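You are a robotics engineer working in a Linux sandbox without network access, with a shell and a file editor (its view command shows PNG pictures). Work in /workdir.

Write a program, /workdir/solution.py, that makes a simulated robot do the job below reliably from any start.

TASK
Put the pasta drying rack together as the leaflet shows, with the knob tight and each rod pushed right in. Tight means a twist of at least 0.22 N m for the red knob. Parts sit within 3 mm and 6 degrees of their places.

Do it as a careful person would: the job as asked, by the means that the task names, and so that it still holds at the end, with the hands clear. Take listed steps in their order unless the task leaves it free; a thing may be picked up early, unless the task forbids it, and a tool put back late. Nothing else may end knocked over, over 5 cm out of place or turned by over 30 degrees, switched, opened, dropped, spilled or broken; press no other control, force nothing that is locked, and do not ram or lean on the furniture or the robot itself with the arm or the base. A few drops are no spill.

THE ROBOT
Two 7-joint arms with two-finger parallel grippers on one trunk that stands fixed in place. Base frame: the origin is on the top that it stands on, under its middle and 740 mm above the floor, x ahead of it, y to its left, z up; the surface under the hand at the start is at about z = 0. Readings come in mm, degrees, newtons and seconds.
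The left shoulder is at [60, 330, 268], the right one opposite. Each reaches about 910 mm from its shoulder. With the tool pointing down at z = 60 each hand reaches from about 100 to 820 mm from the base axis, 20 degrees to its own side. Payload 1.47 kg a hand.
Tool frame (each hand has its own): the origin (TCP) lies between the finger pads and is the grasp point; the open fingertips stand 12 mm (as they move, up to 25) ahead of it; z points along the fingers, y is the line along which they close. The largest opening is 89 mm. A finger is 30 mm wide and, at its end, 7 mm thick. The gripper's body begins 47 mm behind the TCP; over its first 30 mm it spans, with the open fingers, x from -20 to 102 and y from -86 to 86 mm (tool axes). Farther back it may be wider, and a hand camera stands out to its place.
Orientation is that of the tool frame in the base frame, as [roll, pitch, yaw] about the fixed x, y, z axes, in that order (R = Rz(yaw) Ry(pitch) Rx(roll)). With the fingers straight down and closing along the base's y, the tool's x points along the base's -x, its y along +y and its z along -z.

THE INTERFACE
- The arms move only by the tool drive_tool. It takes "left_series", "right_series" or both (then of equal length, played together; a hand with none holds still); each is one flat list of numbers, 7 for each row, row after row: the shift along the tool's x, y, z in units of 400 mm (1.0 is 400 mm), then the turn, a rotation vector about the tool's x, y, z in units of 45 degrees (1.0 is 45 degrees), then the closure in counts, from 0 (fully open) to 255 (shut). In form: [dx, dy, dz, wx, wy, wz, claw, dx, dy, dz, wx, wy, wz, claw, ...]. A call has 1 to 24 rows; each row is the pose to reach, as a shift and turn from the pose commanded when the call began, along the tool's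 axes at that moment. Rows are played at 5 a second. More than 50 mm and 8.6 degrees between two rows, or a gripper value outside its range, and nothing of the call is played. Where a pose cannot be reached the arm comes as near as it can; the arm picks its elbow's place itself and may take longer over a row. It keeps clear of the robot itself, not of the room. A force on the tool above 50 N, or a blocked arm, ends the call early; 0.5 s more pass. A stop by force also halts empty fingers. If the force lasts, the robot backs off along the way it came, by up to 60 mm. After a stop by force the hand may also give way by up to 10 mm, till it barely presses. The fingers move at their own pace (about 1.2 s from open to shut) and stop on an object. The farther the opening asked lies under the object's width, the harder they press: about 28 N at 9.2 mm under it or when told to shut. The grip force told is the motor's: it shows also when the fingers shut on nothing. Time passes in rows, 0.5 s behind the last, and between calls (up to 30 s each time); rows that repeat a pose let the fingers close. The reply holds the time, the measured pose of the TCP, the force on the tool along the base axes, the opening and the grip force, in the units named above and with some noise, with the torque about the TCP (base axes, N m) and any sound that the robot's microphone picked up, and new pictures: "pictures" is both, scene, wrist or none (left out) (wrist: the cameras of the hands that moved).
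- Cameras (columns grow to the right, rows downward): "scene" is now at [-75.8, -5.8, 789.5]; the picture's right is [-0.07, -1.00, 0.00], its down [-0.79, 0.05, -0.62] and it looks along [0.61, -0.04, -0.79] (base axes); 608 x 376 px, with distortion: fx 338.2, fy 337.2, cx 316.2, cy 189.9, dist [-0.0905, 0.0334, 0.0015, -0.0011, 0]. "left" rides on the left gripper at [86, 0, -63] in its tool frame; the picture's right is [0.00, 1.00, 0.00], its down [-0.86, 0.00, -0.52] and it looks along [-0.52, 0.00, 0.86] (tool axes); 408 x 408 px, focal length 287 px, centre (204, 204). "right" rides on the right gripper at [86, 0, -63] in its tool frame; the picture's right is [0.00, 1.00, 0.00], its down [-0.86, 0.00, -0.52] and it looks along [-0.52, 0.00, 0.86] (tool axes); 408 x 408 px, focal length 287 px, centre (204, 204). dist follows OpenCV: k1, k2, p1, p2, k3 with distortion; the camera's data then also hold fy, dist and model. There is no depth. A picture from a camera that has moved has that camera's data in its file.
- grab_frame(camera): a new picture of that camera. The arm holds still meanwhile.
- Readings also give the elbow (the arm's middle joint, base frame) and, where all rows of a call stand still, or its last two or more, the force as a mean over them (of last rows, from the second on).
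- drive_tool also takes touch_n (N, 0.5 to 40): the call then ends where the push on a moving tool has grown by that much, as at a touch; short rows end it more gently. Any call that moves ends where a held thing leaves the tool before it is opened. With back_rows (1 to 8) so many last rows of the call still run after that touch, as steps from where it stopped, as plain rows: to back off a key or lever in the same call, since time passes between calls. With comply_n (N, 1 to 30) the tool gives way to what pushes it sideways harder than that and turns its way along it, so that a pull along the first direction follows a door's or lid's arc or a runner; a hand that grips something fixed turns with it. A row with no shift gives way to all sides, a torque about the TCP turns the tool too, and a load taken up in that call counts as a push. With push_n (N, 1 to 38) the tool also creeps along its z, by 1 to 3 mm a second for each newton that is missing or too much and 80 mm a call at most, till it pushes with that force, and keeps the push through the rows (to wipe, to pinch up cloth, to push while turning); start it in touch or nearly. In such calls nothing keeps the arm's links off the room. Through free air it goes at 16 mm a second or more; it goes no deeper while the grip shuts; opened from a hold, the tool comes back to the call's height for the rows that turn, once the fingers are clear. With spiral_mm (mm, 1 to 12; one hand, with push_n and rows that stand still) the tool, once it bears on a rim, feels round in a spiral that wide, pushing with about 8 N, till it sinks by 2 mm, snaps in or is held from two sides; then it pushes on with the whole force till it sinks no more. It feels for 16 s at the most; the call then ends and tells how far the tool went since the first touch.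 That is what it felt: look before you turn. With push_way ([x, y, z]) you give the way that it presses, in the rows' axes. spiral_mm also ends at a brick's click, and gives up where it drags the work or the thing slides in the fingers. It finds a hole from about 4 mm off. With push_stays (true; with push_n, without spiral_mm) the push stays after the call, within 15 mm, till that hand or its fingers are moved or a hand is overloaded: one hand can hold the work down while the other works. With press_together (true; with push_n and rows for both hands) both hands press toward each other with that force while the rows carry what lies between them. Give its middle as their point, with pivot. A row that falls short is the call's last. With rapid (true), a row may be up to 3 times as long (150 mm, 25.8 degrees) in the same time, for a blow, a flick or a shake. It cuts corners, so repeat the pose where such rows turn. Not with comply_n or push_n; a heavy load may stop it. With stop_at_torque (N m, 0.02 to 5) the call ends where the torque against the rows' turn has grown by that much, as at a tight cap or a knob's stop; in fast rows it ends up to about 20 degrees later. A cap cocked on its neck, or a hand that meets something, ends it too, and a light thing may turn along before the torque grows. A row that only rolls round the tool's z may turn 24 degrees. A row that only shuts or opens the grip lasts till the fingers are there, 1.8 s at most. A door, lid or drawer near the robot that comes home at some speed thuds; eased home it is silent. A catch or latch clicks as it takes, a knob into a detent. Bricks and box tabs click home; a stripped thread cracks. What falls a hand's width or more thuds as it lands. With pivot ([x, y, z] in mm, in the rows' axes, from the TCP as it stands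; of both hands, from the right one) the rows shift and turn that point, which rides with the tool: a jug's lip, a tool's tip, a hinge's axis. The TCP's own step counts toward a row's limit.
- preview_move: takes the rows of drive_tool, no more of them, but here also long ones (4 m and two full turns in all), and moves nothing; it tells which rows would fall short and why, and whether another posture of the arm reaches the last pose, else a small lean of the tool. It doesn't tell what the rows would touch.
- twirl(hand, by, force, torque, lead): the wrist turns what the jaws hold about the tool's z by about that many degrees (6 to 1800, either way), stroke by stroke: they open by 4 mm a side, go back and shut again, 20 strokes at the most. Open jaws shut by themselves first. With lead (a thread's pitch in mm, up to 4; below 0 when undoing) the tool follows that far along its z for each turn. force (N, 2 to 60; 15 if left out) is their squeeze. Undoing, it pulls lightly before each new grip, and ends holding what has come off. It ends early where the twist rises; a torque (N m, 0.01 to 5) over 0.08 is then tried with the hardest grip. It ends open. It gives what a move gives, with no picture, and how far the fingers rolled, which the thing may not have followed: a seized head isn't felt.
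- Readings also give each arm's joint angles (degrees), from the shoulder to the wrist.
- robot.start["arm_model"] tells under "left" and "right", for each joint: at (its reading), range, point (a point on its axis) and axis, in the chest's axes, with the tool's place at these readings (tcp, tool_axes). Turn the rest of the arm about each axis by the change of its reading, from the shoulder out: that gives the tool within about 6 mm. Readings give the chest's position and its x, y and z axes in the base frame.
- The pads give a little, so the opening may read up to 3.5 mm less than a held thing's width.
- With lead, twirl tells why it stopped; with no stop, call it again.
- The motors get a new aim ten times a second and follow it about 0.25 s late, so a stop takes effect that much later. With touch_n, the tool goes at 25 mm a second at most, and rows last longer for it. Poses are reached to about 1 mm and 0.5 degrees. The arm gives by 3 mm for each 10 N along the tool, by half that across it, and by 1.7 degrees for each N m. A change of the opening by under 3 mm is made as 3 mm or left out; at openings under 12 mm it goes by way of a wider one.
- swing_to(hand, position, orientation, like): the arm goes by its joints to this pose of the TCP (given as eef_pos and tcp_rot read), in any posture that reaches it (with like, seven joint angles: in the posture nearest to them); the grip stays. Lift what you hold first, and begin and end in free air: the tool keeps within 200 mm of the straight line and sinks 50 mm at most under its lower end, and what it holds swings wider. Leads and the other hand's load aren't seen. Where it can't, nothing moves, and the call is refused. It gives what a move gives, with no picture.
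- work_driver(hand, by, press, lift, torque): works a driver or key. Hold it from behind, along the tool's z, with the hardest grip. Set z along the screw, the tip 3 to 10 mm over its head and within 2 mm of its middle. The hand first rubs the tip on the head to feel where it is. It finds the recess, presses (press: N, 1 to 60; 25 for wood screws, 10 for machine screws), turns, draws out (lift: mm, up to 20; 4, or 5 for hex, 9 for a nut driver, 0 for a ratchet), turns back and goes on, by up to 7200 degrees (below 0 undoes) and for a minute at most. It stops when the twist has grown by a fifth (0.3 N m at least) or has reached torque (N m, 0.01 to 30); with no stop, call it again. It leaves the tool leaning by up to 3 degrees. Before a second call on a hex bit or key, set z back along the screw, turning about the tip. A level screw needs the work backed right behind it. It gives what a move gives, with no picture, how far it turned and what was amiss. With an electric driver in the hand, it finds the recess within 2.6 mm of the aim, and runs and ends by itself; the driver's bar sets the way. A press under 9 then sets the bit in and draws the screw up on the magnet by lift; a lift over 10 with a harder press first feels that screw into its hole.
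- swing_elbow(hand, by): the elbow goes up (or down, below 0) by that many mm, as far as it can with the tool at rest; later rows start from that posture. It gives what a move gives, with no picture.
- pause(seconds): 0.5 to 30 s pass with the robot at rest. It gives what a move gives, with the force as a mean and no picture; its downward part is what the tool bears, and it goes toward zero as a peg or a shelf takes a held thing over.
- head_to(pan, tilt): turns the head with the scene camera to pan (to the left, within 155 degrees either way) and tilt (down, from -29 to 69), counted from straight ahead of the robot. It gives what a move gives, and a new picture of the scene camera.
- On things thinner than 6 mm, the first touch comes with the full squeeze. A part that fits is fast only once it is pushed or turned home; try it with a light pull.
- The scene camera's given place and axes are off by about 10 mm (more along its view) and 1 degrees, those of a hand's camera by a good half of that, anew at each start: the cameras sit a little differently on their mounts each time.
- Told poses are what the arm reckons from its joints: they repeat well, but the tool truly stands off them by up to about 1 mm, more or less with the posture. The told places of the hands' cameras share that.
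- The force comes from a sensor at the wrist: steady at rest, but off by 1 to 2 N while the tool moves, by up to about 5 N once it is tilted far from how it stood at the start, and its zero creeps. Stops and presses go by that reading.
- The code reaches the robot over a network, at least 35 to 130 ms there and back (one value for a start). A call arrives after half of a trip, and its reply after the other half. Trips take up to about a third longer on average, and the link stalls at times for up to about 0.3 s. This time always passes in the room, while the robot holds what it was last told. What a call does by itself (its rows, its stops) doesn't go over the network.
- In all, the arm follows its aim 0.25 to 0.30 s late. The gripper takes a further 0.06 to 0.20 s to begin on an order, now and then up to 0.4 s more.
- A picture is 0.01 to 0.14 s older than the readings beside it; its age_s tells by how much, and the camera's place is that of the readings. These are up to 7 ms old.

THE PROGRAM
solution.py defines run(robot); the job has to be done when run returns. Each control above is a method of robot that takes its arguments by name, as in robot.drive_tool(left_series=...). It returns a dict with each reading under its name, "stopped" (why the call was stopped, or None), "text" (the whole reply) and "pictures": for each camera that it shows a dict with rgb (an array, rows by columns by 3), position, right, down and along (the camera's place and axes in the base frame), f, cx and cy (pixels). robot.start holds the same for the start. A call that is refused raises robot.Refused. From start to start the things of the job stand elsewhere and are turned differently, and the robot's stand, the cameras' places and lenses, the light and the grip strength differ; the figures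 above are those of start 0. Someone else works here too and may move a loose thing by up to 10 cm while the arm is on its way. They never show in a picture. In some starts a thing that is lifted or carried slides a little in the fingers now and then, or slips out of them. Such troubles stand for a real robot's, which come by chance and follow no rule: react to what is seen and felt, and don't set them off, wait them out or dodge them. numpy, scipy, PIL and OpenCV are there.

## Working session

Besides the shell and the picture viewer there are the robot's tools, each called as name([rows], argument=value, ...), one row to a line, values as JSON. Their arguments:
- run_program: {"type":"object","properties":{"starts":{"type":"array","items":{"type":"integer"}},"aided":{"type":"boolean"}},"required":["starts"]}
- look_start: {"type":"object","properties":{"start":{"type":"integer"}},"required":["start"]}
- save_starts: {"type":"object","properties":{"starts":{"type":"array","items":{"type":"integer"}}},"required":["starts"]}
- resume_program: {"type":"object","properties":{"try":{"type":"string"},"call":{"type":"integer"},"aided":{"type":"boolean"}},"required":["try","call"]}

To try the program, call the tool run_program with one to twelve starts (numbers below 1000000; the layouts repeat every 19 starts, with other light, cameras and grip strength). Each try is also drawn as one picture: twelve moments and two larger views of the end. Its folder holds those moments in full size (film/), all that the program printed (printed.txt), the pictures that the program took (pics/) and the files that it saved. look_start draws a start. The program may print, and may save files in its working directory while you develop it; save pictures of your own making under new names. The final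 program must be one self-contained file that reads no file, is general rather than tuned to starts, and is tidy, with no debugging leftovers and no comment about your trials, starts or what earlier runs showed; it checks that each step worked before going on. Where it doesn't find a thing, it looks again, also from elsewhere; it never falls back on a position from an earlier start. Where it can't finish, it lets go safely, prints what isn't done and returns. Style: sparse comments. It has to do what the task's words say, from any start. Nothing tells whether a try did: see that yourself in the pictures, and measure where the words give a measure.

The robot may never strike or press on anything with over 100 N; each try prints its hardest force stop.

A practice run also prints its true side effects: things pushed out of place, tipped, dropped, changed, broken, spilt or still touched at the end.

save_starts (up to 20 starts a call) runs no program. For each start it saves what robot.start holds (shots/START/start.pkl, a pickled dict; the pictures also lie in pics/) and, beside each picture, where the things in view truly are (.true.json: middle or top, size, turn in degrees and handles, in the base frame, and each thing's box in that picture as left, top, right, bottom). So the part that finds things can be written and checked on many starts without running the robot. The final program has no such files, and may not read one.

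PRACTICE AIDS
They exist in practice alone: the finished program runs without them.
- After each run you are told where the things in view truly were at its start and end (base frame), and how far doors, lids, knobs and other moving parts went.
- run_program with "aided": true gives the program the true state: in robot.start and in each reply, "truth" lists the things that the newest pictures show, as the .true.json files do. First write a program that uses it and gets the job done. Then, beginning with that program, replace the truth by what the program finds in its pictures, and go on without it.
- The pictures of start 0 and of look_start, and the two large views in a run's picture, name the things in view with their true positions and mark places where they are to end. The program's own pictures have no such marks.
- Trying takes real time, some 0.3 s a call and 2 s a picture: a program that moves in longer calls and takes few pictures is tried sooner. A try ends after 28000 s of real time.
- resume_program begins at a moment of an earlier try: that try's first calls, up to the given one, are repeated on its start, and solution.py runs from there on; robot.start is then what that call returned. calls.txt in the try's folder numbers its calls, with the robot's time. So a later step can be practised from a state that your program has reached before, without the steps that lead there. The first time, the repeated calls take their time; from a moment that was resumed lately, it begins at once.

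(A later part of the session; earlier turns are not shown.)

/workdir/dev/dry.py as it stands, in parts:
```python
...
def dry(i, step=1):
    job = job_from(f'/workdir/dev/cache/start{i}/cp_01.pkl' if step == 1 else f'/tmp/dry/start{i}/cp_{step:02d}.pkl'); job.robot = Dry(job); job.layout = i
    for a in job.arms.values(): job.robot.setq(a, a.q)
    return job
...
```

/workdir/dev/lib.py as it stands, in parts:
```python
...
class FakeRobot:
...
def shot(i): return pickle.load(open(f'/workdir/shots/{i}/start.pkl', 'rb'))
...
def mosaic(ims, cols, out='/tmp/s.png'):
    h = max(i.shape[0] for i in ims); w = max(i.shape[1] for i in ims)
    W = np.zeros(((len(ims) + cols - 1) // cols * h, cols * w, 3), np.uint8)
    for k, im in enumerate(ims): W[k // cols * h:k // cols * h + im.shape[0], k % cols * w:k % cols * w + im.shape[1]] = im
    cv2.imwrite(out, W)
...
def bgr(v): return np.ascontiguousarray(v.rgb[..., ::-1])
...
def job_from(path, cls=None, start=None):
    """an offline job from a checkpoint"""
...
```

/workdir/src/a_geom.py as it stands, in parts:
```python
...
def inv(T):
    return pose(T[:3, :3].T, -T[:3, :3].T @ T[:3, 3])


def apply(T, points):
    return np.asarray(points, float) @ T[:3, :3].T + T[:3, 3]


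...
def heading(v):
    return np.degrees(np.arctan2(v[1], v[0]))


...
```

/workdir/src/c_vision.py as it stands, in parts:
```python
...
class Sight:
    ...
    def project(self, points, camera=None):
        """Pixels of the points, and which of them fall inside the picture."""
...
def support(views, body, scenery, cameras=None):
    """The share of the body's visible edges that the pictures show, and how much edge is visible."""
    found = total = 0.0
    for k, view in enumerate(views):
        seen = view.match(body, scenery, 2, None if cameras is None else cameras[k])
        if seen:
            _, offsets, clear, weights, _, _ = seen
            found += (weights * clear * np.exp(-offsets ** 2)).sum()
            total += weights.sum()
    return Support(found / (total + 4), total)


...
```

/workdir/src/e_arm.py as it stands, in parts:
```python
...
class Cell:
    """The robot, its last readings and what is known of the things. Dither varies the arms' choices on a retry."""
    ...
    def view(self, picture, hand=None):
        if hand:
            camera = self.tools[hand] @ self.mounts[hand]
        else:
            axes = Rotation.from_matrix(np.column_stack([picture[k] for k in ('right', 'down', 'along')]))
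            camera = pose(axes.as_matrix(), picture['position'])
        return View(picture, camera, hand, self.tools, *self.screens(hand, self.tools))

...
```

View /tmp/s.png

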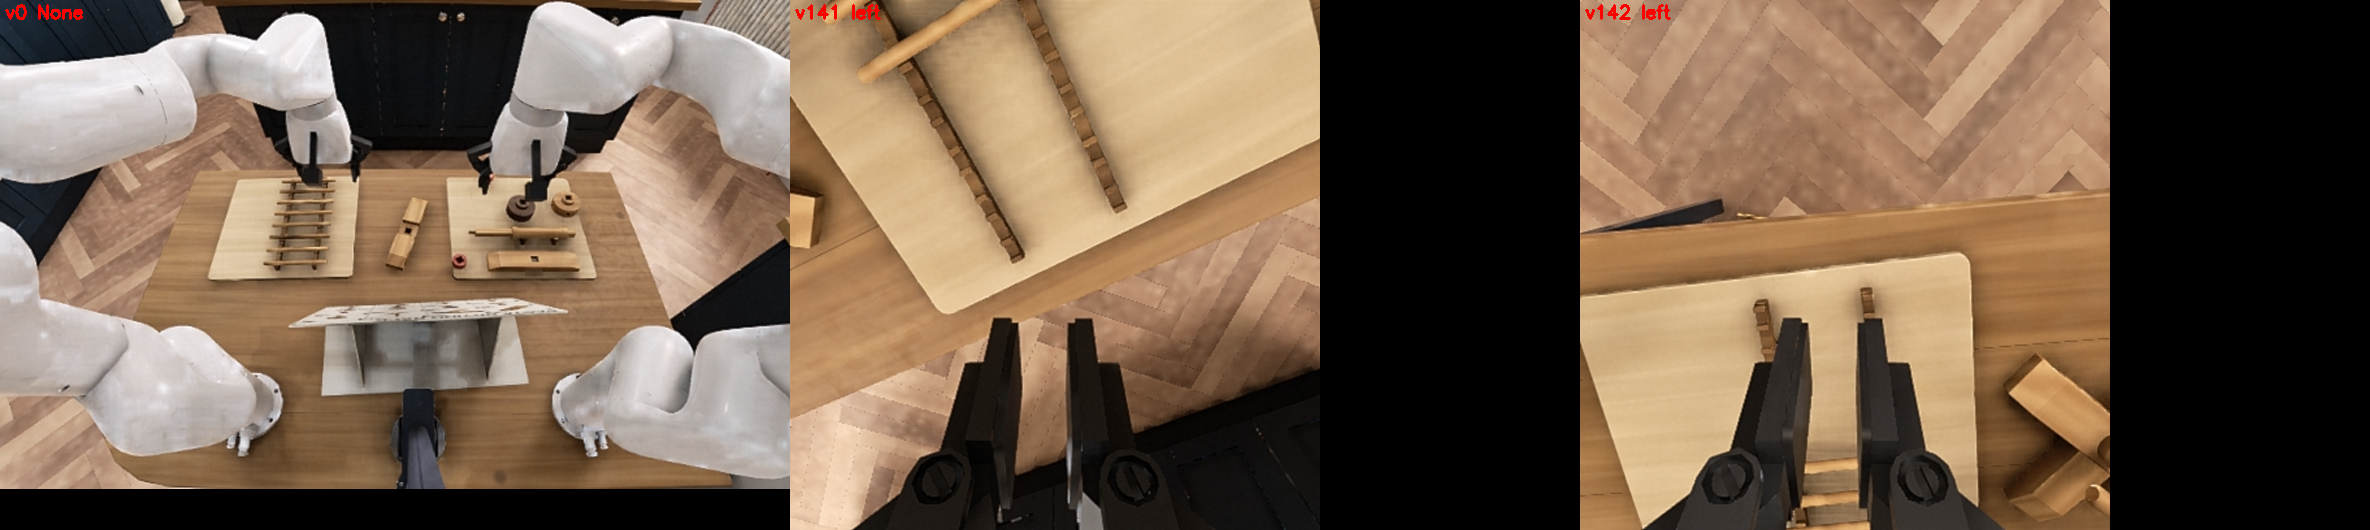

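```bash
cd /workdir/dev; cat > _a.py <<'E'
from lib import *
ims=[]
for i in range(19):
    job=job_from(f'cache/start{i}/cp_01.pkl' if 0 else f'/workdir/dev/cache/start{i}/cp_01.pkl')
    s=shot(i); c=Cell(FakeRobot(s)); v=c.view(s['pictures']['scene'])
    L=job.leaflet.T
    xs,ys=np.arange(-250,650,4.),np.arange(-900,900,4.)
    P=apply(L,np.dstack([*np.meshgrid(xs,ys,indexing='ij'),np.zeros((len(xs),len(ys)))]))
    uv,ins=v.project(P); im=(cv2.remap(bgr(v),uv.astype(np.float32),None,cv2.INTER_CUBIC)*ins[...,None].astype(np.uint8))[::-1,::-1].copy()
    f=lambda x,y:(int((900-y)/4),int((650-x)/4))
    cv2.rectangle(im,f(450,600),f(0,-600),(0,255,0),1); cv2.putText(im,str(i),(5,18),0,.6,(0,0,255),2)
    print(i,'leaflet',L[:2,3].round(),round(heading(L[:3,0])),'trays',[(inv(L)@t.T)[:2,3].round().tolist() for t in job.trays])
    if i in (0,1,3,4,7,11,13,14,16): ims.append(im)
mosaic(ims,3)
E
OMP_NUM_THREADS=1 python3 _a.py; grep -n "TRAY_HALF =" ../src/*.py
```

```text
0 leaflet [317.  54.] -1 trays [[193.0, 323.0], [203.0, -310.0]]
1 leaflet [302.  14.] 1 trays [[234.0, 328.0], [202.0, -278.0]]
2 leaflet [292. -17.] -1 trays [[215.0, 389.0], [227.0, -238.0]]
3 leaflet [293. -12.] 2 trays [[234.0, 336.0], [209.0, -256.0]]
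4 leaflet [306. -89.] -1 trays [[188.0, 346.0], [213.0, -267.0]]
5 leaflet [286.  24.] -1 trays [[222.0, 273.0], [230.0, -282.0]]
6 leaflet [304.  52.] 0 trays [[193.0, 314.0], [210.0, -311.0]]
7 leaflet [317.   3.] 1 trays [[199.0, 350.0], [192.0, -270.0]]
8 leaflet [302. -11.] 2 trays [[214.0, 208.0], [200.0, -355.0]]
9 leaflet [299. -35.] 0 trays [[215.0, 375.0], [214.0, -226.0]]
10 leaflet [291.  37.] -3 trays [[204.0, 348.0], [235.0, -287.0]]
11 leaflet [314.  40.] 2 trays [[198.0, 411.0], [192.0, -207.0]]
12 leaflet [296.  29.] -6 trays [[183.0, 330.0], [247.0, -265.0]]
13 leaflet [ 296. -189.] 40 trays [[195.0, 296.0], [266.0, -293.0]]
14 leaflet [295. -25.] -2 trays [[214.0, 250.0], [229.0, -327.0]]
15 leaflet [289.  -9.] 6 trays [[251.0, 238.0], [186.0, -378.0]]
16 leaflet [269.  15.] -3 trays [[181.0, 390.0], [207.0, -213.0]]
17 leaflet [310.  23.] 2 trays [[229.0, 272.0], [189.0, -342.0]]
18 leaflet [296.  -3.] -2 trays [[187.0, 299.0], [228.0, -249.0]]
../src/b_shapes.py:3:TRAY_Z, TRAY_HALF = 10.0, (165.0, 175.0)
```

View /tmp/s.png

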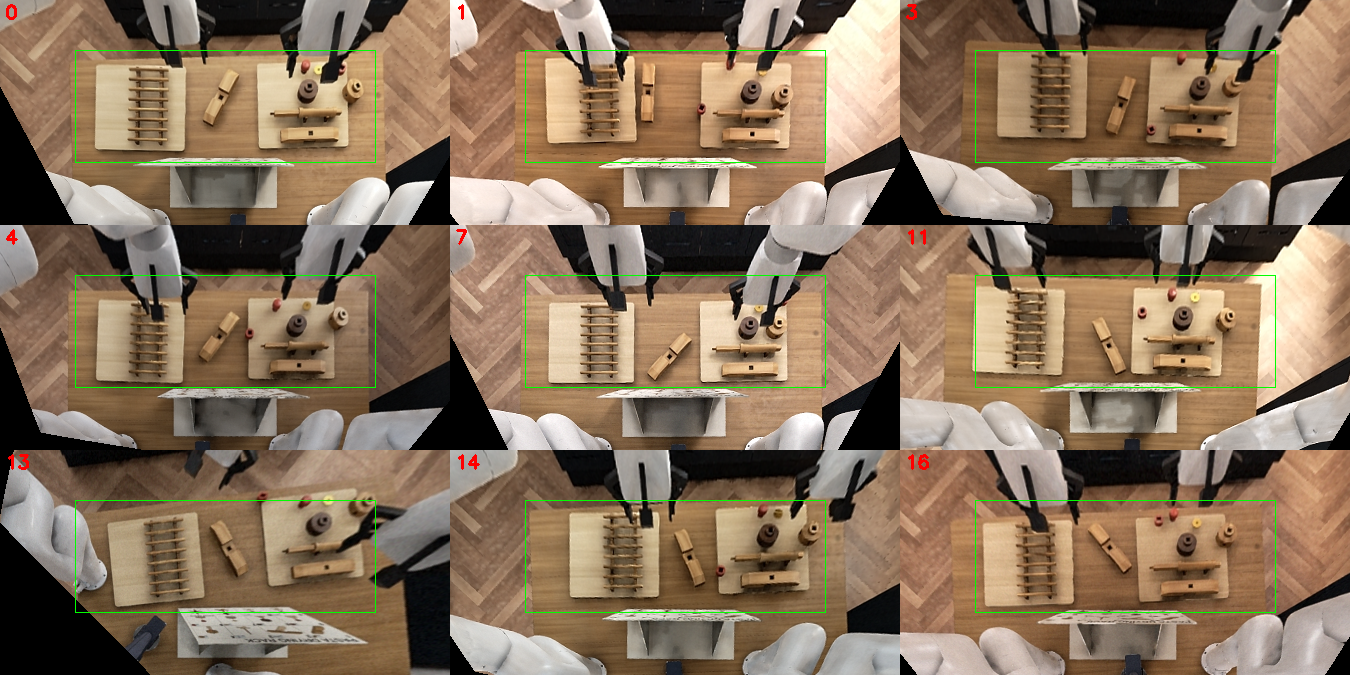

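```bash
cd /workdir; wc -l src/*.py; cat src/e_arm.py
```

```text
    86 src/a_geom.py
   292 src/b_shapes.py
   366 src/c_vision.py
    86 src/d_chain.py
   394 src/e_arm.py
   113 src/f_parts.py
    81 src/g_grasp.py
   200 src/h_survey.py
   329 src/i_handle.py
   393 src/j_build.py
    10 src/z_run.py
  2350 total
# ---------------------------------------------------------------- the arms

OPEN = 88.8
HAND_CAMERA = shift(86.2, 0, -63.5) @ turn(EY, -31.2) @ turn(EZ, 90)
HAND_LENS = {'f': 287.0, 'cx': 204, 'cy': 204, 'rgb': np.empty((408, 408, 0))}


def gripper_balls(width, closing_to=None):
    """Balls (x, y, z, radius) in the tool frame. The fingertips advance as they close."""
    tip, balls = finger_tip(width if closing_to is None else closing_to), []
    for k in (1, -1):
        balls += [(x, k * (width / 2 + 3.5), tip - z, 4.5) for x in (-11, -4, 4, 11) for z in (4.5, 12)]
        balls += [(x, k * (width / 2 + 7), tip - z, 8) for x in (-7.5, 7.5) for z in (21, 33)]
        balls += [(0, k * (width / 2 + 14), tip - 52, 17), (0, k * (width / 2 + 20), -68, 22)]
        balls += [(0, k * 18, -69, 22), (11, k * 28, -58, 11), (-11, k * 28, -58, 11), (0, k * 14, -108, 42)]
    camera, back = [(86, 0, -74, 24), (64, 0, -104, 18)], [(-45, 0, -92, 18), (-45, 0, -109, 18), (0, 46, -180, 14)]
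    return np.array(balls + [(0, 0, -69, 22), (0, 0, -145, 42)] + camera + back)


class Arm:
    def __init__(self, cell, hand):
        self.cell, self.hand = cell, hand
        self.chain = Chain(cell.state, hand)
        self.claw, self.trail = 0, []

    def read(self, name):
        return np.array(self.cell.state[f'{self.hand}_{name}'], float)

    @property
    def T(self):
        return pose(Rotation.from_euler('xyz', self.read('tcp_rot'), degrees=True).as_matrix(), self.read('eef_pos'))

    @property
    def q(self):
        return self.read('joint angles')

    @property
    def width(self):
        return float(self.read('width'))

    @property
    def force(self):
        return self.read('contact_force')

    @property
    def other(self):
        return self.cell.arms[HANDS[self.hand == 'left']]

    @property
    def load(self):
        return next((b for b in self.cell.bodies if b.hand == self.hand), None)

    def distance(self, body):
        return np.linalg.norm(body.T[:3, 3] - self.chain.shoulder)

    # -------- room to move

    def balls(self, q, tool=None):
        """Centres (posture, ball, xyz) and radii of the arm and of the balls that its tool carries."""
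        L = self.chain.links(q)
        links = L[:, self.chain.balls[:, 0].astype(int)]
        arm = np.einsum('nkij,kj->nki', links[..., :3, :3], self.chain.balls[:, 1:4]) + links[..., :3, 3]
        tool = gripper_balls(self.width) if tool is None else tool
        T = L[:, 6] @ self.chain.tool
        hand = tool[:, :3] @ T[:, :3, :3].transpose(0, 2, 1) + T[:, None, :3, 3]
        return np.concatenate([arm, hand], 1), np.r_[self.chain.balls[:, 4], tool[:, 3]]

    def laden(self):
        """The balls of the gripper and of what it holds."""
        tool = gripper_balls(self.width)
        if self.load is None:
            return tool
        points = apply(self.load.T, self.load.shape.skin)
        points = points[np.unique(np.round(points / 9), axis=0, return_index=True)[1]]
        return np.r_[tool, np.c_[points, np.full(len(points), 2.0)]]

    def room(self, tool=None, skip=(), other=None, floor=0.0):
        """A function that gives each posture's least distance from the things, the table and the other arm.

        The other arm counts in the postures `other`; by default, as it stands."""
        tools, tool = self.cell.tools, self.laden() if tool is None else tool
        things = [b for b in self.cell.bodies if b.hand != self.hand and b not in skip and not (b.hand and other is not None)]
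        tree = cKDTree(np.concatenate([apply(b.at(tools), b.shape.skin) for b in things] + [FIXTURES]))
        far = np.array([[0, 0, 1e4, 0]])
        for q in [self.other.q] if other is None else other:
            centres, radii = self.other.balls(q, None if self.other.load in skip else self.other.laden())
            far = np.r_[far, np.c_[centres[0], radii]]

        def clearance(q):
            centres, radii = self.balls(q, tool)
            radii[:len(self.chain.balls)] += 10
            free = np.minimum(tree.query(centres, distance_upper_bound=120)[0], centres[..., 2] - floor) - radii
            robot = np.array([(cdist(c, far[:, :3]) - far[:, 3]).min(1) for c in centres]) - radii
            return np.minimum(np.minimum(free, robot - 12).min(1), 50)
        return clearance

    def seeds(self, T):
        chain = self.chain
        aim = -chain.side * heading(T[:3, 3] - 200 * T[:3, 2] - chain.shoulder)
        shapes = [(0, 15, 0), (70, -25, -60), (120, -45, -95), (-25, 35, 30), (25, 30, -35)]
        if self.cell.dither:
            shapes += [(a, -60 if abs(a) > 90 else 30, -a) for a in self.cell.rng.uniform(-175, 175, 8)]
        return np.array([self.q] + [(aim + a, b, c, 105, 0, 70, 0) for a, b, c in shapes])

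    def postures(self, routes, costs, clearance, margin=8.0, travel=1.0):
        """For routes (lists of tool poses) the postures that follow them: (cost, route number, postures), best first."""
        routes = np.array(routes)
        q = np.concatenate([self.seeds(route[0]) for route in routes])
        number = np.repeat(np.arange(len(routes)), len(q) // len(routes))
        q = self.chain.solve(routes[number, 0], q, 14, True)[0]
        track, free = np.zeros((len(q), 0, 7)), np.full(len(q), 50.0)
        for k in range(routes.shape[1]):
            q, good = self.chain.solve(routes[number, k], q, 14)
            good &= self.chain.slack(q) > 7
            if good.any():
                free[good] = np.minimum(free[good], clearance(q[good]))
            good &= free > margin
            track = np.concatenate([track, q[:, None]], 1)[good]
            q, number, free = q[good], number[good], free[good]
            if not good.any():
                return []
        strain = self.chain.strain(track.reshape(-1, 7)).reshape(len(q), -1).max(1)
        costs = costs + self.cell.rng.uniform(0, self.cell.dither, len(routes))
        cost = costs[number] + strain + 6 / (free - margin + 3)
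        wrist = routes[number, 0] @ [0, 0, -200, 1]
        cost += np.maximum(80 - self.chain.side * wrist[:, 1], 0) / 60
        cost += travel * np.linalg.norm((track[:, 0] - self.q) * JOINT_WEIGHT, axis=1) / 150
        return [(cost[k], number[k], track[k]) for k in np.argsort(cost)]

    def path(self, goal, clearance, berth, effort):
        """Postures that lead to the goal by straight swings of the joints, or None. Grows a tree from each end."""
        ends = np.array([self.q, goal])
        end_room = clearance(ends)
        if end_room[1] < -2:
            return None

        def advance(a, b):
            centres = self.balls(np.linspace(a, b, 5))[0]
            q = np.linspace(a, b, int(np.linalg.norm(np.diff(centres, axis=0), axis=2).sum(0).max() / 10) + 3)
            away = np.linalg.norm((q[:, None] - ends) * JOINT_WEIGHT, axis=2)
            need = np.minimum((end_room - 1.5 + 0.5 * away).min(1), berth)
            for k in range(0, len(q), 16):
                blocked = clearance(q[k:k + 16]) < need[k:k + 16]
                if blocked.any():
                    return q[max(k + blocked.argmax() - 3, 0)]
            return b

        rng, hints = np.random.default_rng(effort), [goal]
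        for back, up in ((0, 80), (0, 160), (100, 40), (80, 240)):
            for q, T in zip(ends, self.chain.tcp(ends)):
                raised, good = self.chain.solve(shift(*(back * unit((self.chain.shoulder - T[:3, 3]) * [1, 1, 0]) + up * EZ)) @ T, q)
                hints += list(raised[good])
        hints += self.trail[:-9:-1]
        trees = [[[ends[0]]], [[ends[1]]]]
        for n in range(effort):
            tips = np.array([way[-1] for tree in trees for way in tree])
            target = hints[n // 2] if n < 2 * len(hints) else tips[rng.integers(len(tips))] + rng.normal(size=7) * rng.uniform(5, 40)
            target = np.clip(target, self.chain.low + 5, self.chain.high - 5)
            for tree in trees[::(-1) ** n]:
                way = min(tree, key=lambda w: np.linalg.norm((w[-1] - target) * JOINT_WEIGHT))
                target = advance(way[-1], target)
                tree.append(way + [target])
            if np.array_equal(trees[0][-1][-1], trees[1][-1][-1]):
                way, short = trees[0][-1] + trees[1][-1][::-1], []
                while len(way) > 1:
                    way = way[next(k for k in range(len(way) - 1, 0, -1) if k == 1 or np.array_equal(advance(way[0], way[k]), way[k])):]
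                    short.append(way[0])
                return short
        return None

    # -------- moving

    def check_hold(self):
        part = self.load
        if part and abs(self.width - part.held_width + 1.5) > 4:
            part.T, part.hand = part.at(self.cell.tools), None
            raise self.cell.lose(part)

    def act(self, name, **arguments):
        """Makes a move. Returns why it stopped short, if it did."""
        stopped = self.cell.call(name, **arguments)['stopped']
        self.check_hold()
        return stopped

    def swing(self, goal):
        """One straight swing of the joints, halved where the tool would stray too far for a single call."""
        places = self.chain.tcp(np.linspace(self.q, goal, 9))[:, :3, 3]
        stray = np.linalg.norm(places - np.linspace(places[0], places[-1], 9), axis=1).max()
        if stray > 130 or places[:, 2].min() < min(places[0, 2], places[-1, 2]) - 30:
            self.swing((self.q + goal) / 2)
            return self.swing(goal)
        self.trail.append(self.q)
        T = self.chain.tcp(goal)[0]
        angles = Rotation.from_matrix(T[:3, :3]).as_euler('xyz', degrees=True)
        stopped = self.act('swing_to', hand=self.hand, position=T[:3, 3].tolist(), orientation=angles.tolist(), like=goal.tolist())
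        if stopped:
            raise Failed(f'the {self.hand} arm was stopped: {stopped}')

    def back_off(self):
        """Draws the tool straight out of a narrow place, by the way that leaves it most room."""
        clearance, T = self.room(floor=TRAY_Z), self.T
        now = clearance(self.q[None])[0]
        if now > 22:
            return
        ways = [unit(EZ * up - T[:3, 2] * back) * length for length in (40, 80, 120) for up, back in ((1, 0), (1, 1), (0, 1))]
        q, good = self.chain.solve(np.array([shift(*(s * way)) @ T for way in ways for s in np.linspace(0.1, 1, 10)]), np.tile(self.q, (90, 1)))
        free = np.where(good, clearance(q), -99).reshape(len(ways), -1)
        worth = np.minimum(free[:, -1], 26) + 4 * np.minimum(free.min(1) - now + 1, 0) - np.linalg.norm(ways, axis=1) / 100
        if worth.max() > now:
            self.drive(shift(*ways[worth.argmax()]) @ T, 15)

    def edge_towards(self, goal):
        """Where a swing is refused: drives the tool a third of that way, as far as the arm stays clear."""
        clearance = self.room(floor=TRAY_Z)
        need = min(clearance(self.q[None])[0] - 1.5, 22)
        for T in self.chain.tcp(np.linspace(self.q, goal, 19)[1:7]):
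            q, good = self.chain.solve(T, self.q)
            if not good[0] or self.chain.slack(q)[0] < 7 or clearance(q)[0] < need or self.drive(T):
                break

    def detour(self, goal):
        """A toll for the length and the height of the way to the goal."""
        way = self.path(goal, self.room(floor=TRAY_Z), 22, 70)
        if way is None:
            return 12
        places = self.chain.tcp(np.concatenate([np.linspace(a, b, 8) for a, b in zip([self.q, *way], way)]))[:, :3, 3]
        return np.linalg.norm(np.diff(places, axis=0), axis=1) @ places[1:, 2] / 60000

    def follow(self, options, alone=False):
        """Swings to the start of the best option that there is a way to, and returns it. Alone, it may send the other arm away."""
        if options:
            if alone:
                self.make_room(options[0][2])
            self.back_off()
        if self.load:
            options = sorted(options[:5], key=lambda option: option[0] + self.detour(option[2][0])) + options[5:]
        for option, *search in [(o, 22, 70) for o in options[:4]] + [(o, 13, 500) for o in options[:1] + options[4:21:8]]:
            if alone:
                self.make_room(option[2])
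            way = self.path(option[2][0], self.room(floor=TRAY_Z), *search)
            if way is not None:
                try:
                    for q in way:
                        self.swing(q)
                    return option
                except self.cell.robot.Refused:
                    self.edge_towards(q)
        raise Failed(f'the {self.hand} arm finds no way')

    def go(self, poses, costs, margin=20.0, other=None):
        """Swings to the best of these tool poses."""
        return self.follow(self.postures([[T] for T in poses], costs, self.room(other=other), margin))

    def park(self):
        places = [self.chain.shoulder + (x, self.chain.side * y, z) for x, y, z in ((340, 90, 130), (380, 0, 200), (300, 170, 100))]
        if min(np.linalg.norm(self.T[:3, 3] - p) for p in places) > 20:
            poses = [from_above(*p, yaw) for p in places for yaw in range(0, 360, 45)]
            self.go(poses, np.arange(len(poses)) // 8)

    def make_room(self, track):
        """Parks the other arm if it stands near these postures."""
        if self.room(skip=self.cell.bodies, floor=-100)(track).min() < 30:
            self.other.park()

    def row(self, goal):
        d = gap(inv(self.T) @ goal, np.eye(4))
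        return np.r_[d[:3] / 400, d[3:] / 45]

    def series(self, rows):
        return {f'{self.hand}_series': [float(v) for row in rows for v in (*row, self.claw)]}

    def play(self, rows, **options):
        return self.act('drive_tool', **self.series(rows), **options)

    def drive(self, goal, step=25.0, turn_step=7.0, **options):
        """Moves the tool straight to the goal."""
        for _ in range(12):
            distance, angle = apart(goal, self.T)
            n = int(max(distance / step, angle / turn_step)) + 1
            stopped = self.play(np.linspace(0, self.row(goal), n + 1)[1:25], **options)
            if stopped or n <= 24:
                return stopped
        return 'it does not get there'

    def slide(self, way, step=25.0, **options):
        return self.drive(shift(*way) @ self.T, step, **options)

    def slide_clear(self, ways):
        """Slides the tool along one of the ways as far as it is clear. Earlier ways are preferred."""
        clearance = self.room(floor=TRAY_Z)
        need, q, steps = min(clearance(self.q[None])[0] - 1.5, 14), np.tile(self.q, (len(ways), 1)), np.zeros(len(ways))
        for k in range(25):
            q, good = self.chain.solve(np.array([shift(*way * (k + 1) / 25) @ self.T for way in ways]), q)
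            steps += (steps == k) & good & (self.chain.slack(q) > 10) & (clearance(q) > need)
        best = (steps - 3 * np.arange(len(ways))).argmax()
        self.slide(ways[best] * steps[best] / 25)

    def settle(self, goal, back, point=(0, 0, 0), within=0.3):
        """Brings a point of the tool exactly to its place at the goal.

        The arm ignores steps under a millimetre, so each try comes in afresh from the side `back`."""
        if apart(goal, self.T)[0] > 15 or apart(goal, self.T)[1] > 4:
            self.drive(goal, 12, 4)
        for _ in range(5):
            miss = apply(goal, point) - apply(self.T, point)
            if np.linalg.norm(np.cross(miss, back)) < within and abs(miss @ back) < 1 and apart(goal, self.T)[1] < 0.6:
                break
            self.play([self.row(shift(*3 * back) @ goal), self.row(goal)])

    def open_to(self, width):
        self.claw = int(round(np.clip(255 * (1 - width / OPEN), 0, 255)))
        self.play(np.zeros((2, 6)))

    def let_go(self, way=None):
        """Opens the fingers a little and draws them away, by default straight back."""
        part = self.load
        if part:
            part.T, part.hand = part.at(self.cell.tools), None
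        self.open_to(self.width + 14)
        self.slide(-50 * self.T[:3, 2] if way is None else way, 10, touch_n=8)


JOINT_WEIGHT = np.array([1.0, 1.3, 0.8, 1.0, 0.6, 0.6, 0.35])
# In plan: the head's mast, and a fence before the wall and the sideboard at the table's right end.
FENCE = [(x, y) for x in (-60, 0, 60) for y in (-50, 50)] + [
    p for ends in (((-300, -430), (-70, -430)), ((-30, -470), (-30, -690)), ((-30, -690), (420, -690))) for p in np.linspace(*ends, 14)]
FIXTURES = np.array([(x, y, z) for x, y in FENCE for z in range(0, 900, 30)], float)


class Cell:
    """The robot, its last readings and what is known of the things. Dither varies the arms' choices on a retry."""

    def __init__(self, robot):
        self.robot, self.state, self.bodies = robot, dict(robot.start), []
        self.arms = {hand: Arm(self, hand) for hand in HANDS}
        self.mounts = {hand: HAND_CAMERA for hand in HANDS}
        self.rng, self.dither = np.random.default_rng(0), 0.0

    def call(self, name, **arguments):
        reply = getattr(self.robot, name)(**arguments)
        self.state.update(reply)
        return reply

    @property
    def tools(self):
        return {hand: arm.T for hand, arm in self.arms.items()}

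    def lose(self, part):
        """Notes that the part has to be looked for, and gives the exception that says so."""
        self.bodies.remove(part)
        return Failed(f'the {part.name} is not where it should be')

    def slide_both(self, ways, step, **options):
        """Shifts both tools at once (arm: way)."""
        n = min(int(max(np.linalg.norm(way) for way in ways.values()) / step) + 1, 24)
        for arm, way in ways.items():
            options.update(arm.series(np.linspace(0, arm.row(shift(*way) @ arm.T), n + 1)[1:]))
        return self.call('drive_tool', **options)['stopped']

    def screens(self, hand, tools, links=True):
        """What of the robot may hide things from this hand's camera: fingers, and balls for the rest."""
        balls = []
        for arm in self.arms.values():
            if arm.hand != hand:
                gripper = gripper_balls(arm.width)
                centres, radii = arm.balls(arm.q, gripper[:0])
                balls += list(np.c_[centres[0], radii]) * links
                balls += [ball for ball in np.c_[apply(tools[arm.hand], gripper[:, :3]), gripper[:, 3]] if ball[3] > 17.5]
        return [(finger_shape(arm.width), tools[arm.hand]) for arm in self.arms.values()], balls

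    def view(self, picture, hand=None):
        if hand:
            camera = self.tools[hand] @ self.mounts[hand]
        else:
            axes = Rotation.from_matrix(np.column_stack([picture[k] for k in ('right', 'down', 'along')]))
            camera = pose(axes.as_matrix(), picture['position'])
        return View(picture, camera, hand, self.tools, *self.screens(hand, self.tools))

    def look(self, camera):
        picture = self.call('grab_frame', camera=camera)['pictures'][camera]
        return self.view(picture, camera if camera in HANDS else None)


def gaze(target, distance, azimuth, tilt, roll=0.0):
    """The tool pose whose camera looks at the target, heading along azimuth and tilted up from straight down."""
    camera = shift(*target) @ turn(EZ, azimuth) @ turn(EY, 180 - tilt) @ turn(EZ, 90 + roll) @ shift(z=-distance)
    return camera @ inv(HAND_CAMERA)


def from_above(x, y, z, yaw):
    """The tool pointing down, its camera looking towards the heading yaw."""
    return upright(x, y, z, yaw) @ turn(EY, 180)
```

```bash
cd /workdir; cat src/h_survey.py
```

```text
# ---------------------------------------------------------------- the survey

def around(azimuth):
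    return [azimuth + d for d in (0, 20, -20, 45, -45)]


class Survey(Cell):
    """Finds the things on the table and calibrates the hands' cameras on them."""

    def __init__(self, robot):
        super().__init__(robot)
        self.parts = {part.name: part for part in make_parts()}
        self.rods = [part for part in self.parts.values() if part.name.startswith('rod')]
        self.leaflet, self.trays, self.casts = Body('leaflet', leaflet_shape()), [], {}

    @property
    def area(self):
        """Corners of the table's stretch in front of the leaflet."""
        return apply(self.leaflet.T, [(x, y, 0) for x in (-30, 490) for y in (-640, 640)])

    @property
    def ahead(self):
        return heading(self.leaflet.T[:3, 0])

    @property
    def enough(self):
        """The share of a part's edges that has to show; less after a mishap, in case the light is poor."""
        return max(0.52 - 0.02 * self.dither, 0.42)

    def add(self, body):
        if body not in self.bodies:
            self.bodies.append(body)

    def look_at(self, arm, target, distance, azimuths, tilts):
        """A picture of the target from the first azimuth and tilt, or as near to them as the arm gets."""
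        ways = [(a, t) for a in azimuths for t in tilts]
        costs = [abs(wrap(a - azimuths[0])) / 40 + abs(t - tilts[0]) / 15 for a, t in ways]
        options = arm.postures([[gaze(target, distance, a, t)] for a, t in ways], costs, arm.room(other=[]), 20)
        try:
            arm.follow(options, alone=True)
        except Failed:
            return []
        return [self.look(arm.hand)]

    def find_leaflet(self):
        for pan, tilt in ((0, 57), (0, 66), (-25, 57), (25, 57)):
            view = self.view(self.call('head_to', pan=pan, tilt=tilt)['pictures']['scene'])
            found = []
            for _, self.leaflet.T in Ground([view], [(-100, -500), (800, 500)], 8).scan(self.leaflet.shape, np.eye(4), 360, 4):
                found.append((locate([view], self.leaflet, (12, 12, 1, 0.1, 0.1, 2), [], [(8, 1)], 600), self.leaflet.T))
            score, self.leaflet.T = max(found, key=lambda f: f[0])
            note('leaflet', round(score, 2), self.leaflet.T[:3, 3])  #DEV
            if score > 0.6:
                return self.add(self.leaflet)
        raise Failed('the leaflet was not found')

    def measure_leaflet(self):
        """The upper arms pass close over the leaflet's stand, so a hand's camera tells where exactly it is."""
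        middle, rough = apply(self.leaflet.T, (-77, 0, 134)), self.leaflet.T
        views = self.look_at(self.arms['left'], middle, 400, around(self.ahead + 180), (35, 20, 50))
        score = locate(views, self.leaflet, (12, 12, 0.5, 0.1, 0.1, 1.2), [], tries=3000)
        note(f'leaflet close {score:.2f}', gap(self.leaflet.T, rough))  #DEV
        if score < 0.5:
            self.leaflet.T = rough

    def overview(self, arm, across, from_behind):
        target = apply(self.leaflet.T, (260 if from_behind else 210, across, 0))
        tilts = (8, 20, -5, -20) if from_behind else (15, 30, 45)
        return self.look_at(arm, target, 400, around(self.ahead + 180 * from_behind), tilts)

    def calibrate(self, views):
        """Takes pictures of the notched foot from several sides and corrects the cameras' mounts by them."""
        foot, close = self.parts['notched foot'], []
        for view in views[::-1]:
            if search(foot, [view], Ground([view], self.area, 3, [self.leaflet]), [self.leaflet], {}, (6, 0.5), 3):
                break
        else:
            return None
        self.add(foot)
        for arm in self.arms.values():
            for distance, azimuth, tilts in ((300, 0, (30, 45)), (220, 90, (45, 30, 55)), (270, 180, (30, 15, 45, 0))):
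                close += self.look_at(arm, foot.T[:3, 3], distance, around(self.ahead - arm.chain.side * azimuth), tilts)
        rough, starts = foot.T, []
        for view in close:
            foot.T = rough
            locate([view], foot, (7, 7, 5, 0.5, 0.5, 1), self.bodies, tries=2000)
            starts.append(rough @ inv(foot.T) @ view.camera)
        foot.T, mounts = rough, dict(self.mounts)
        flat = {foot: upright(*rough[:2, 3], 0, heading(rough[:3, 0]))}
        fit(close, {foot: (8, 8, 0.7, 0.1, 0.1, 3)}, self.bodies, [(0.4, 0.08)] * len(close), (3, 2, 2, 2), flat, mounts, starts)
        good = [view.hand for view, camera in zip(close, starts)
                if support([view], foot, self.bodies, [camera]).share > self.enough
                and apart(camera @ inv(view.camera) @ foot.T, foot.T)[0] < 2 + self.dither]
        note('calibration', np.array([(support([v], foot, self.bodies, [c]).share, apart(c @ inv(v.camera) @ foot.T, foot.T)[0]) for v, c in zip(close, starts)]).T.ravel())  #DEV
        if len(good) < len(close) or min(good.count(hand) for hand in HANDS) < 2:
            return None
        self.mounts = mounts
        for view in views:
            view.camera = view.tools[view.hand] @ mounts[view.hand]
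        for hand in HANDS:
            tints = [view.tint(foot, self.bodies) for view in close + views if view.hand == hand]
            self.casts[hand] = np.median([tint[0] for tint in tints if tint is not None] or [-0.13])
        return close

    def find_trays(self, views):
        found = []
        for _, T in Ground(views, self.area, 6, [self.leaflet]).scan(tray_shape(), np.eye(4), 180, 5):
            tray = Body('tray', tray_shape(), T)
            found.append((locate(views, tray, (5, 5, 0.5, 0.1, 0.1, 1.5), [self.leaflet], tries=400), tray))
        self.trays = [tray for score, tray in sorted(found, key=lambda f: -f[0])[:2] if score > 0.65]
        self.bodies += self.trays

    def find_row(self, views):
        """Finds the rods' rails, then a rod in each of their slots."""
        row = Body('row', row_shape())
        row.T = Ground(views, self.area, 4, [self.leaflet]).scan(row.shape, np.eye(4), 180, 1)[0][1]
        if locate(views, row, (4, 4, 0.5, 0.1, 0.1, 1), [], tries=400) < 0.4:
            return
        slots = []
        for y in np.r_[ROD_ROW[0] - 38, ROD_ROW, ROD_ROW[-1] + 38]:
            rod = Body('rod', self.rods[0].shape, row.T @ shift(0, y, 27) @ turn(EY, 90))
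            near = best_views(views, rod, self.bodies, 3)
            slots.append((locate(near, rod, (3, 3, 0.5, 0.3, 0.3, 0.7), self.bodies, tries=300), rod.T))
        first = int(np.argmax([sum(score for score, _ in slots[k:k + 8]) for k in range(3)]))
        note('slots', [round(score, 2) for score, _ in slots])  #DEV
        self.add(Body('rails', props_shape((-42, 42), 4.5, 145, 29), row.T @ shift(y=38 * (first - 1))))
        for rod, (score, T) in zip(self.rods, slots[first:]):
            if score > 0.45:
                rod.T = T
                self.add(rod)

    def find_parts(self, views):
        grounds = {cell: Ground(views, self.area, cell, [self.leaflet], self.trays) for cell in (2, 3)}
        for part in self.parts.values():
            if part not in self.bodies and part not in self.rods:
                score = search(part, views, grounds[3 if part.shape.radius > 100 else 2], self.bodies, self.casts)
                note(part.name, round(score, 2))  #DEV
                if score:
                    self.add(part)

    def add_props(self):
        """The cradle and the pedestal stay behind on the tray when their parts are taken."""
        post, washer = self.parts['post'], self.parts['washer']
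        if post in self.bodies and post.T[2, 3] > 31:
            self.add(Body('cradle', props_shape((50, 133), 6, 21, 38), upright(*post.T[:2, 3], 0, heading(post.T[:3, 2]))))
        if washer in self.bodies and washer.T[2, 3] > 15:
            self.add(Body('pedestal', props_shape((0,), 6, 6, 18), upright(*washer.T[:2, 3], 0)))

    def survey(self):
        self.bodies = []
        self.find_leaflet()
        views = [view for across in (300, 0) for arm in self.arms.values() for view in self.overview(arm, arm.chain.side * across, False)]
        for _ in range(3):
            close = self.calibrate(views)
            if close:
                break
            views += [view for arm in self.arms.values() for view in self.overview(arm, 0, False)]
        else:
            raise Failed('the cameras could not be calibrated on the notched foot')
        views += close + [view for arm in self.arms.values() for view in self.overview(arm, arm.chain.side * 300, True)]
        self.find_trays(views)
        self.find_row(views)
        self.find_parts(views)
        doubts = {body: (2, 2, 1.5, 1, 1, 1.5) for body in self.bodies if body in self.parts.values() and body not in self.rods}
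        doubts.update({tray: (2, 2, 0.5, 0.05, 0.05, 0.5) for tray in self.trays})
        fit(views, doubts, self.bodies, [(0.4, 0.08)] * len(views), (2, 2), mounts=self.mounts)
        self.add_props()
        self.measure_leaflet()

    def eye_for(self, spot):
        return min(self.arms.values(), key=lambda a: np.linalg.norm(a.chain.shoulder - spot) + 500 * (a.load is not None))

    def look_closely(self, part, views):
        """Adds two views from across the part's length, which tell its height and tilt. Returns whether it is there."""
        middle, across, others = apply(part.T, part.shape.middle), heading(part.T[:3, 2]) + 90, [b for b in self.bodies if b is not part]
        for azimuth in (across, across + 180):
            views += self.look_at(self.eye_for(middle), middle, 260, around(azimuth), (35, 20, 50))
        near = best_views(views, part, others, 4)
        rough = part.T  #DEV
        score = locate(near, part, (4, 4, 5, 5, 5, 5), others, [(0.7, 0.12)] * len(near))
        note(f' closely {score:.2f}', gap(part.T, rough))  #DEV
        if part.slender:
            part.T = part.T @ turn(EZ, heading(-part.T[2, :3]))
        return score > self.enough + 0.08 and not runs_on(near, part, others)

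    def find_again(self, part):
        """Looks for a part round its last known place, then all over the table."""
        spots = [] if part.T is None else [apply(part.T, part.shape.middle) * [1, 1, 0]]
        spots += [apply(self.leaflet.T, (x, y, 0)) for x in (310, 110) for y in (-150, 150, -420, 420)]
        loose, views = [body for body in self.bodies if body.seat is None], []
        for spot in spots:
            arm = self.eye_for(spot)
            outward = heading(spot - arm.chain.shoulder)
            views += self.look_at(arm, spot, 330, around(outward), (20, 35, 50))
            views += self.look_at(arm, spot, 330, around(outward + 180), (15, 0, -15, -30))
            score = search(part, views, Ground(views, [spot - 260, spot + 260], 2, loose, self.trays), self.bodies, self.casts)
            note(f'find {part.name} at', spot, f'{score:.2f}', *([part.T[:3, 3], part.T[:3, 2]] if score else []))  #DEV
            if score and self.look_closely(part, views):
                return self.add(part)
        raise Failed(f'the {part.name} was not found')
```

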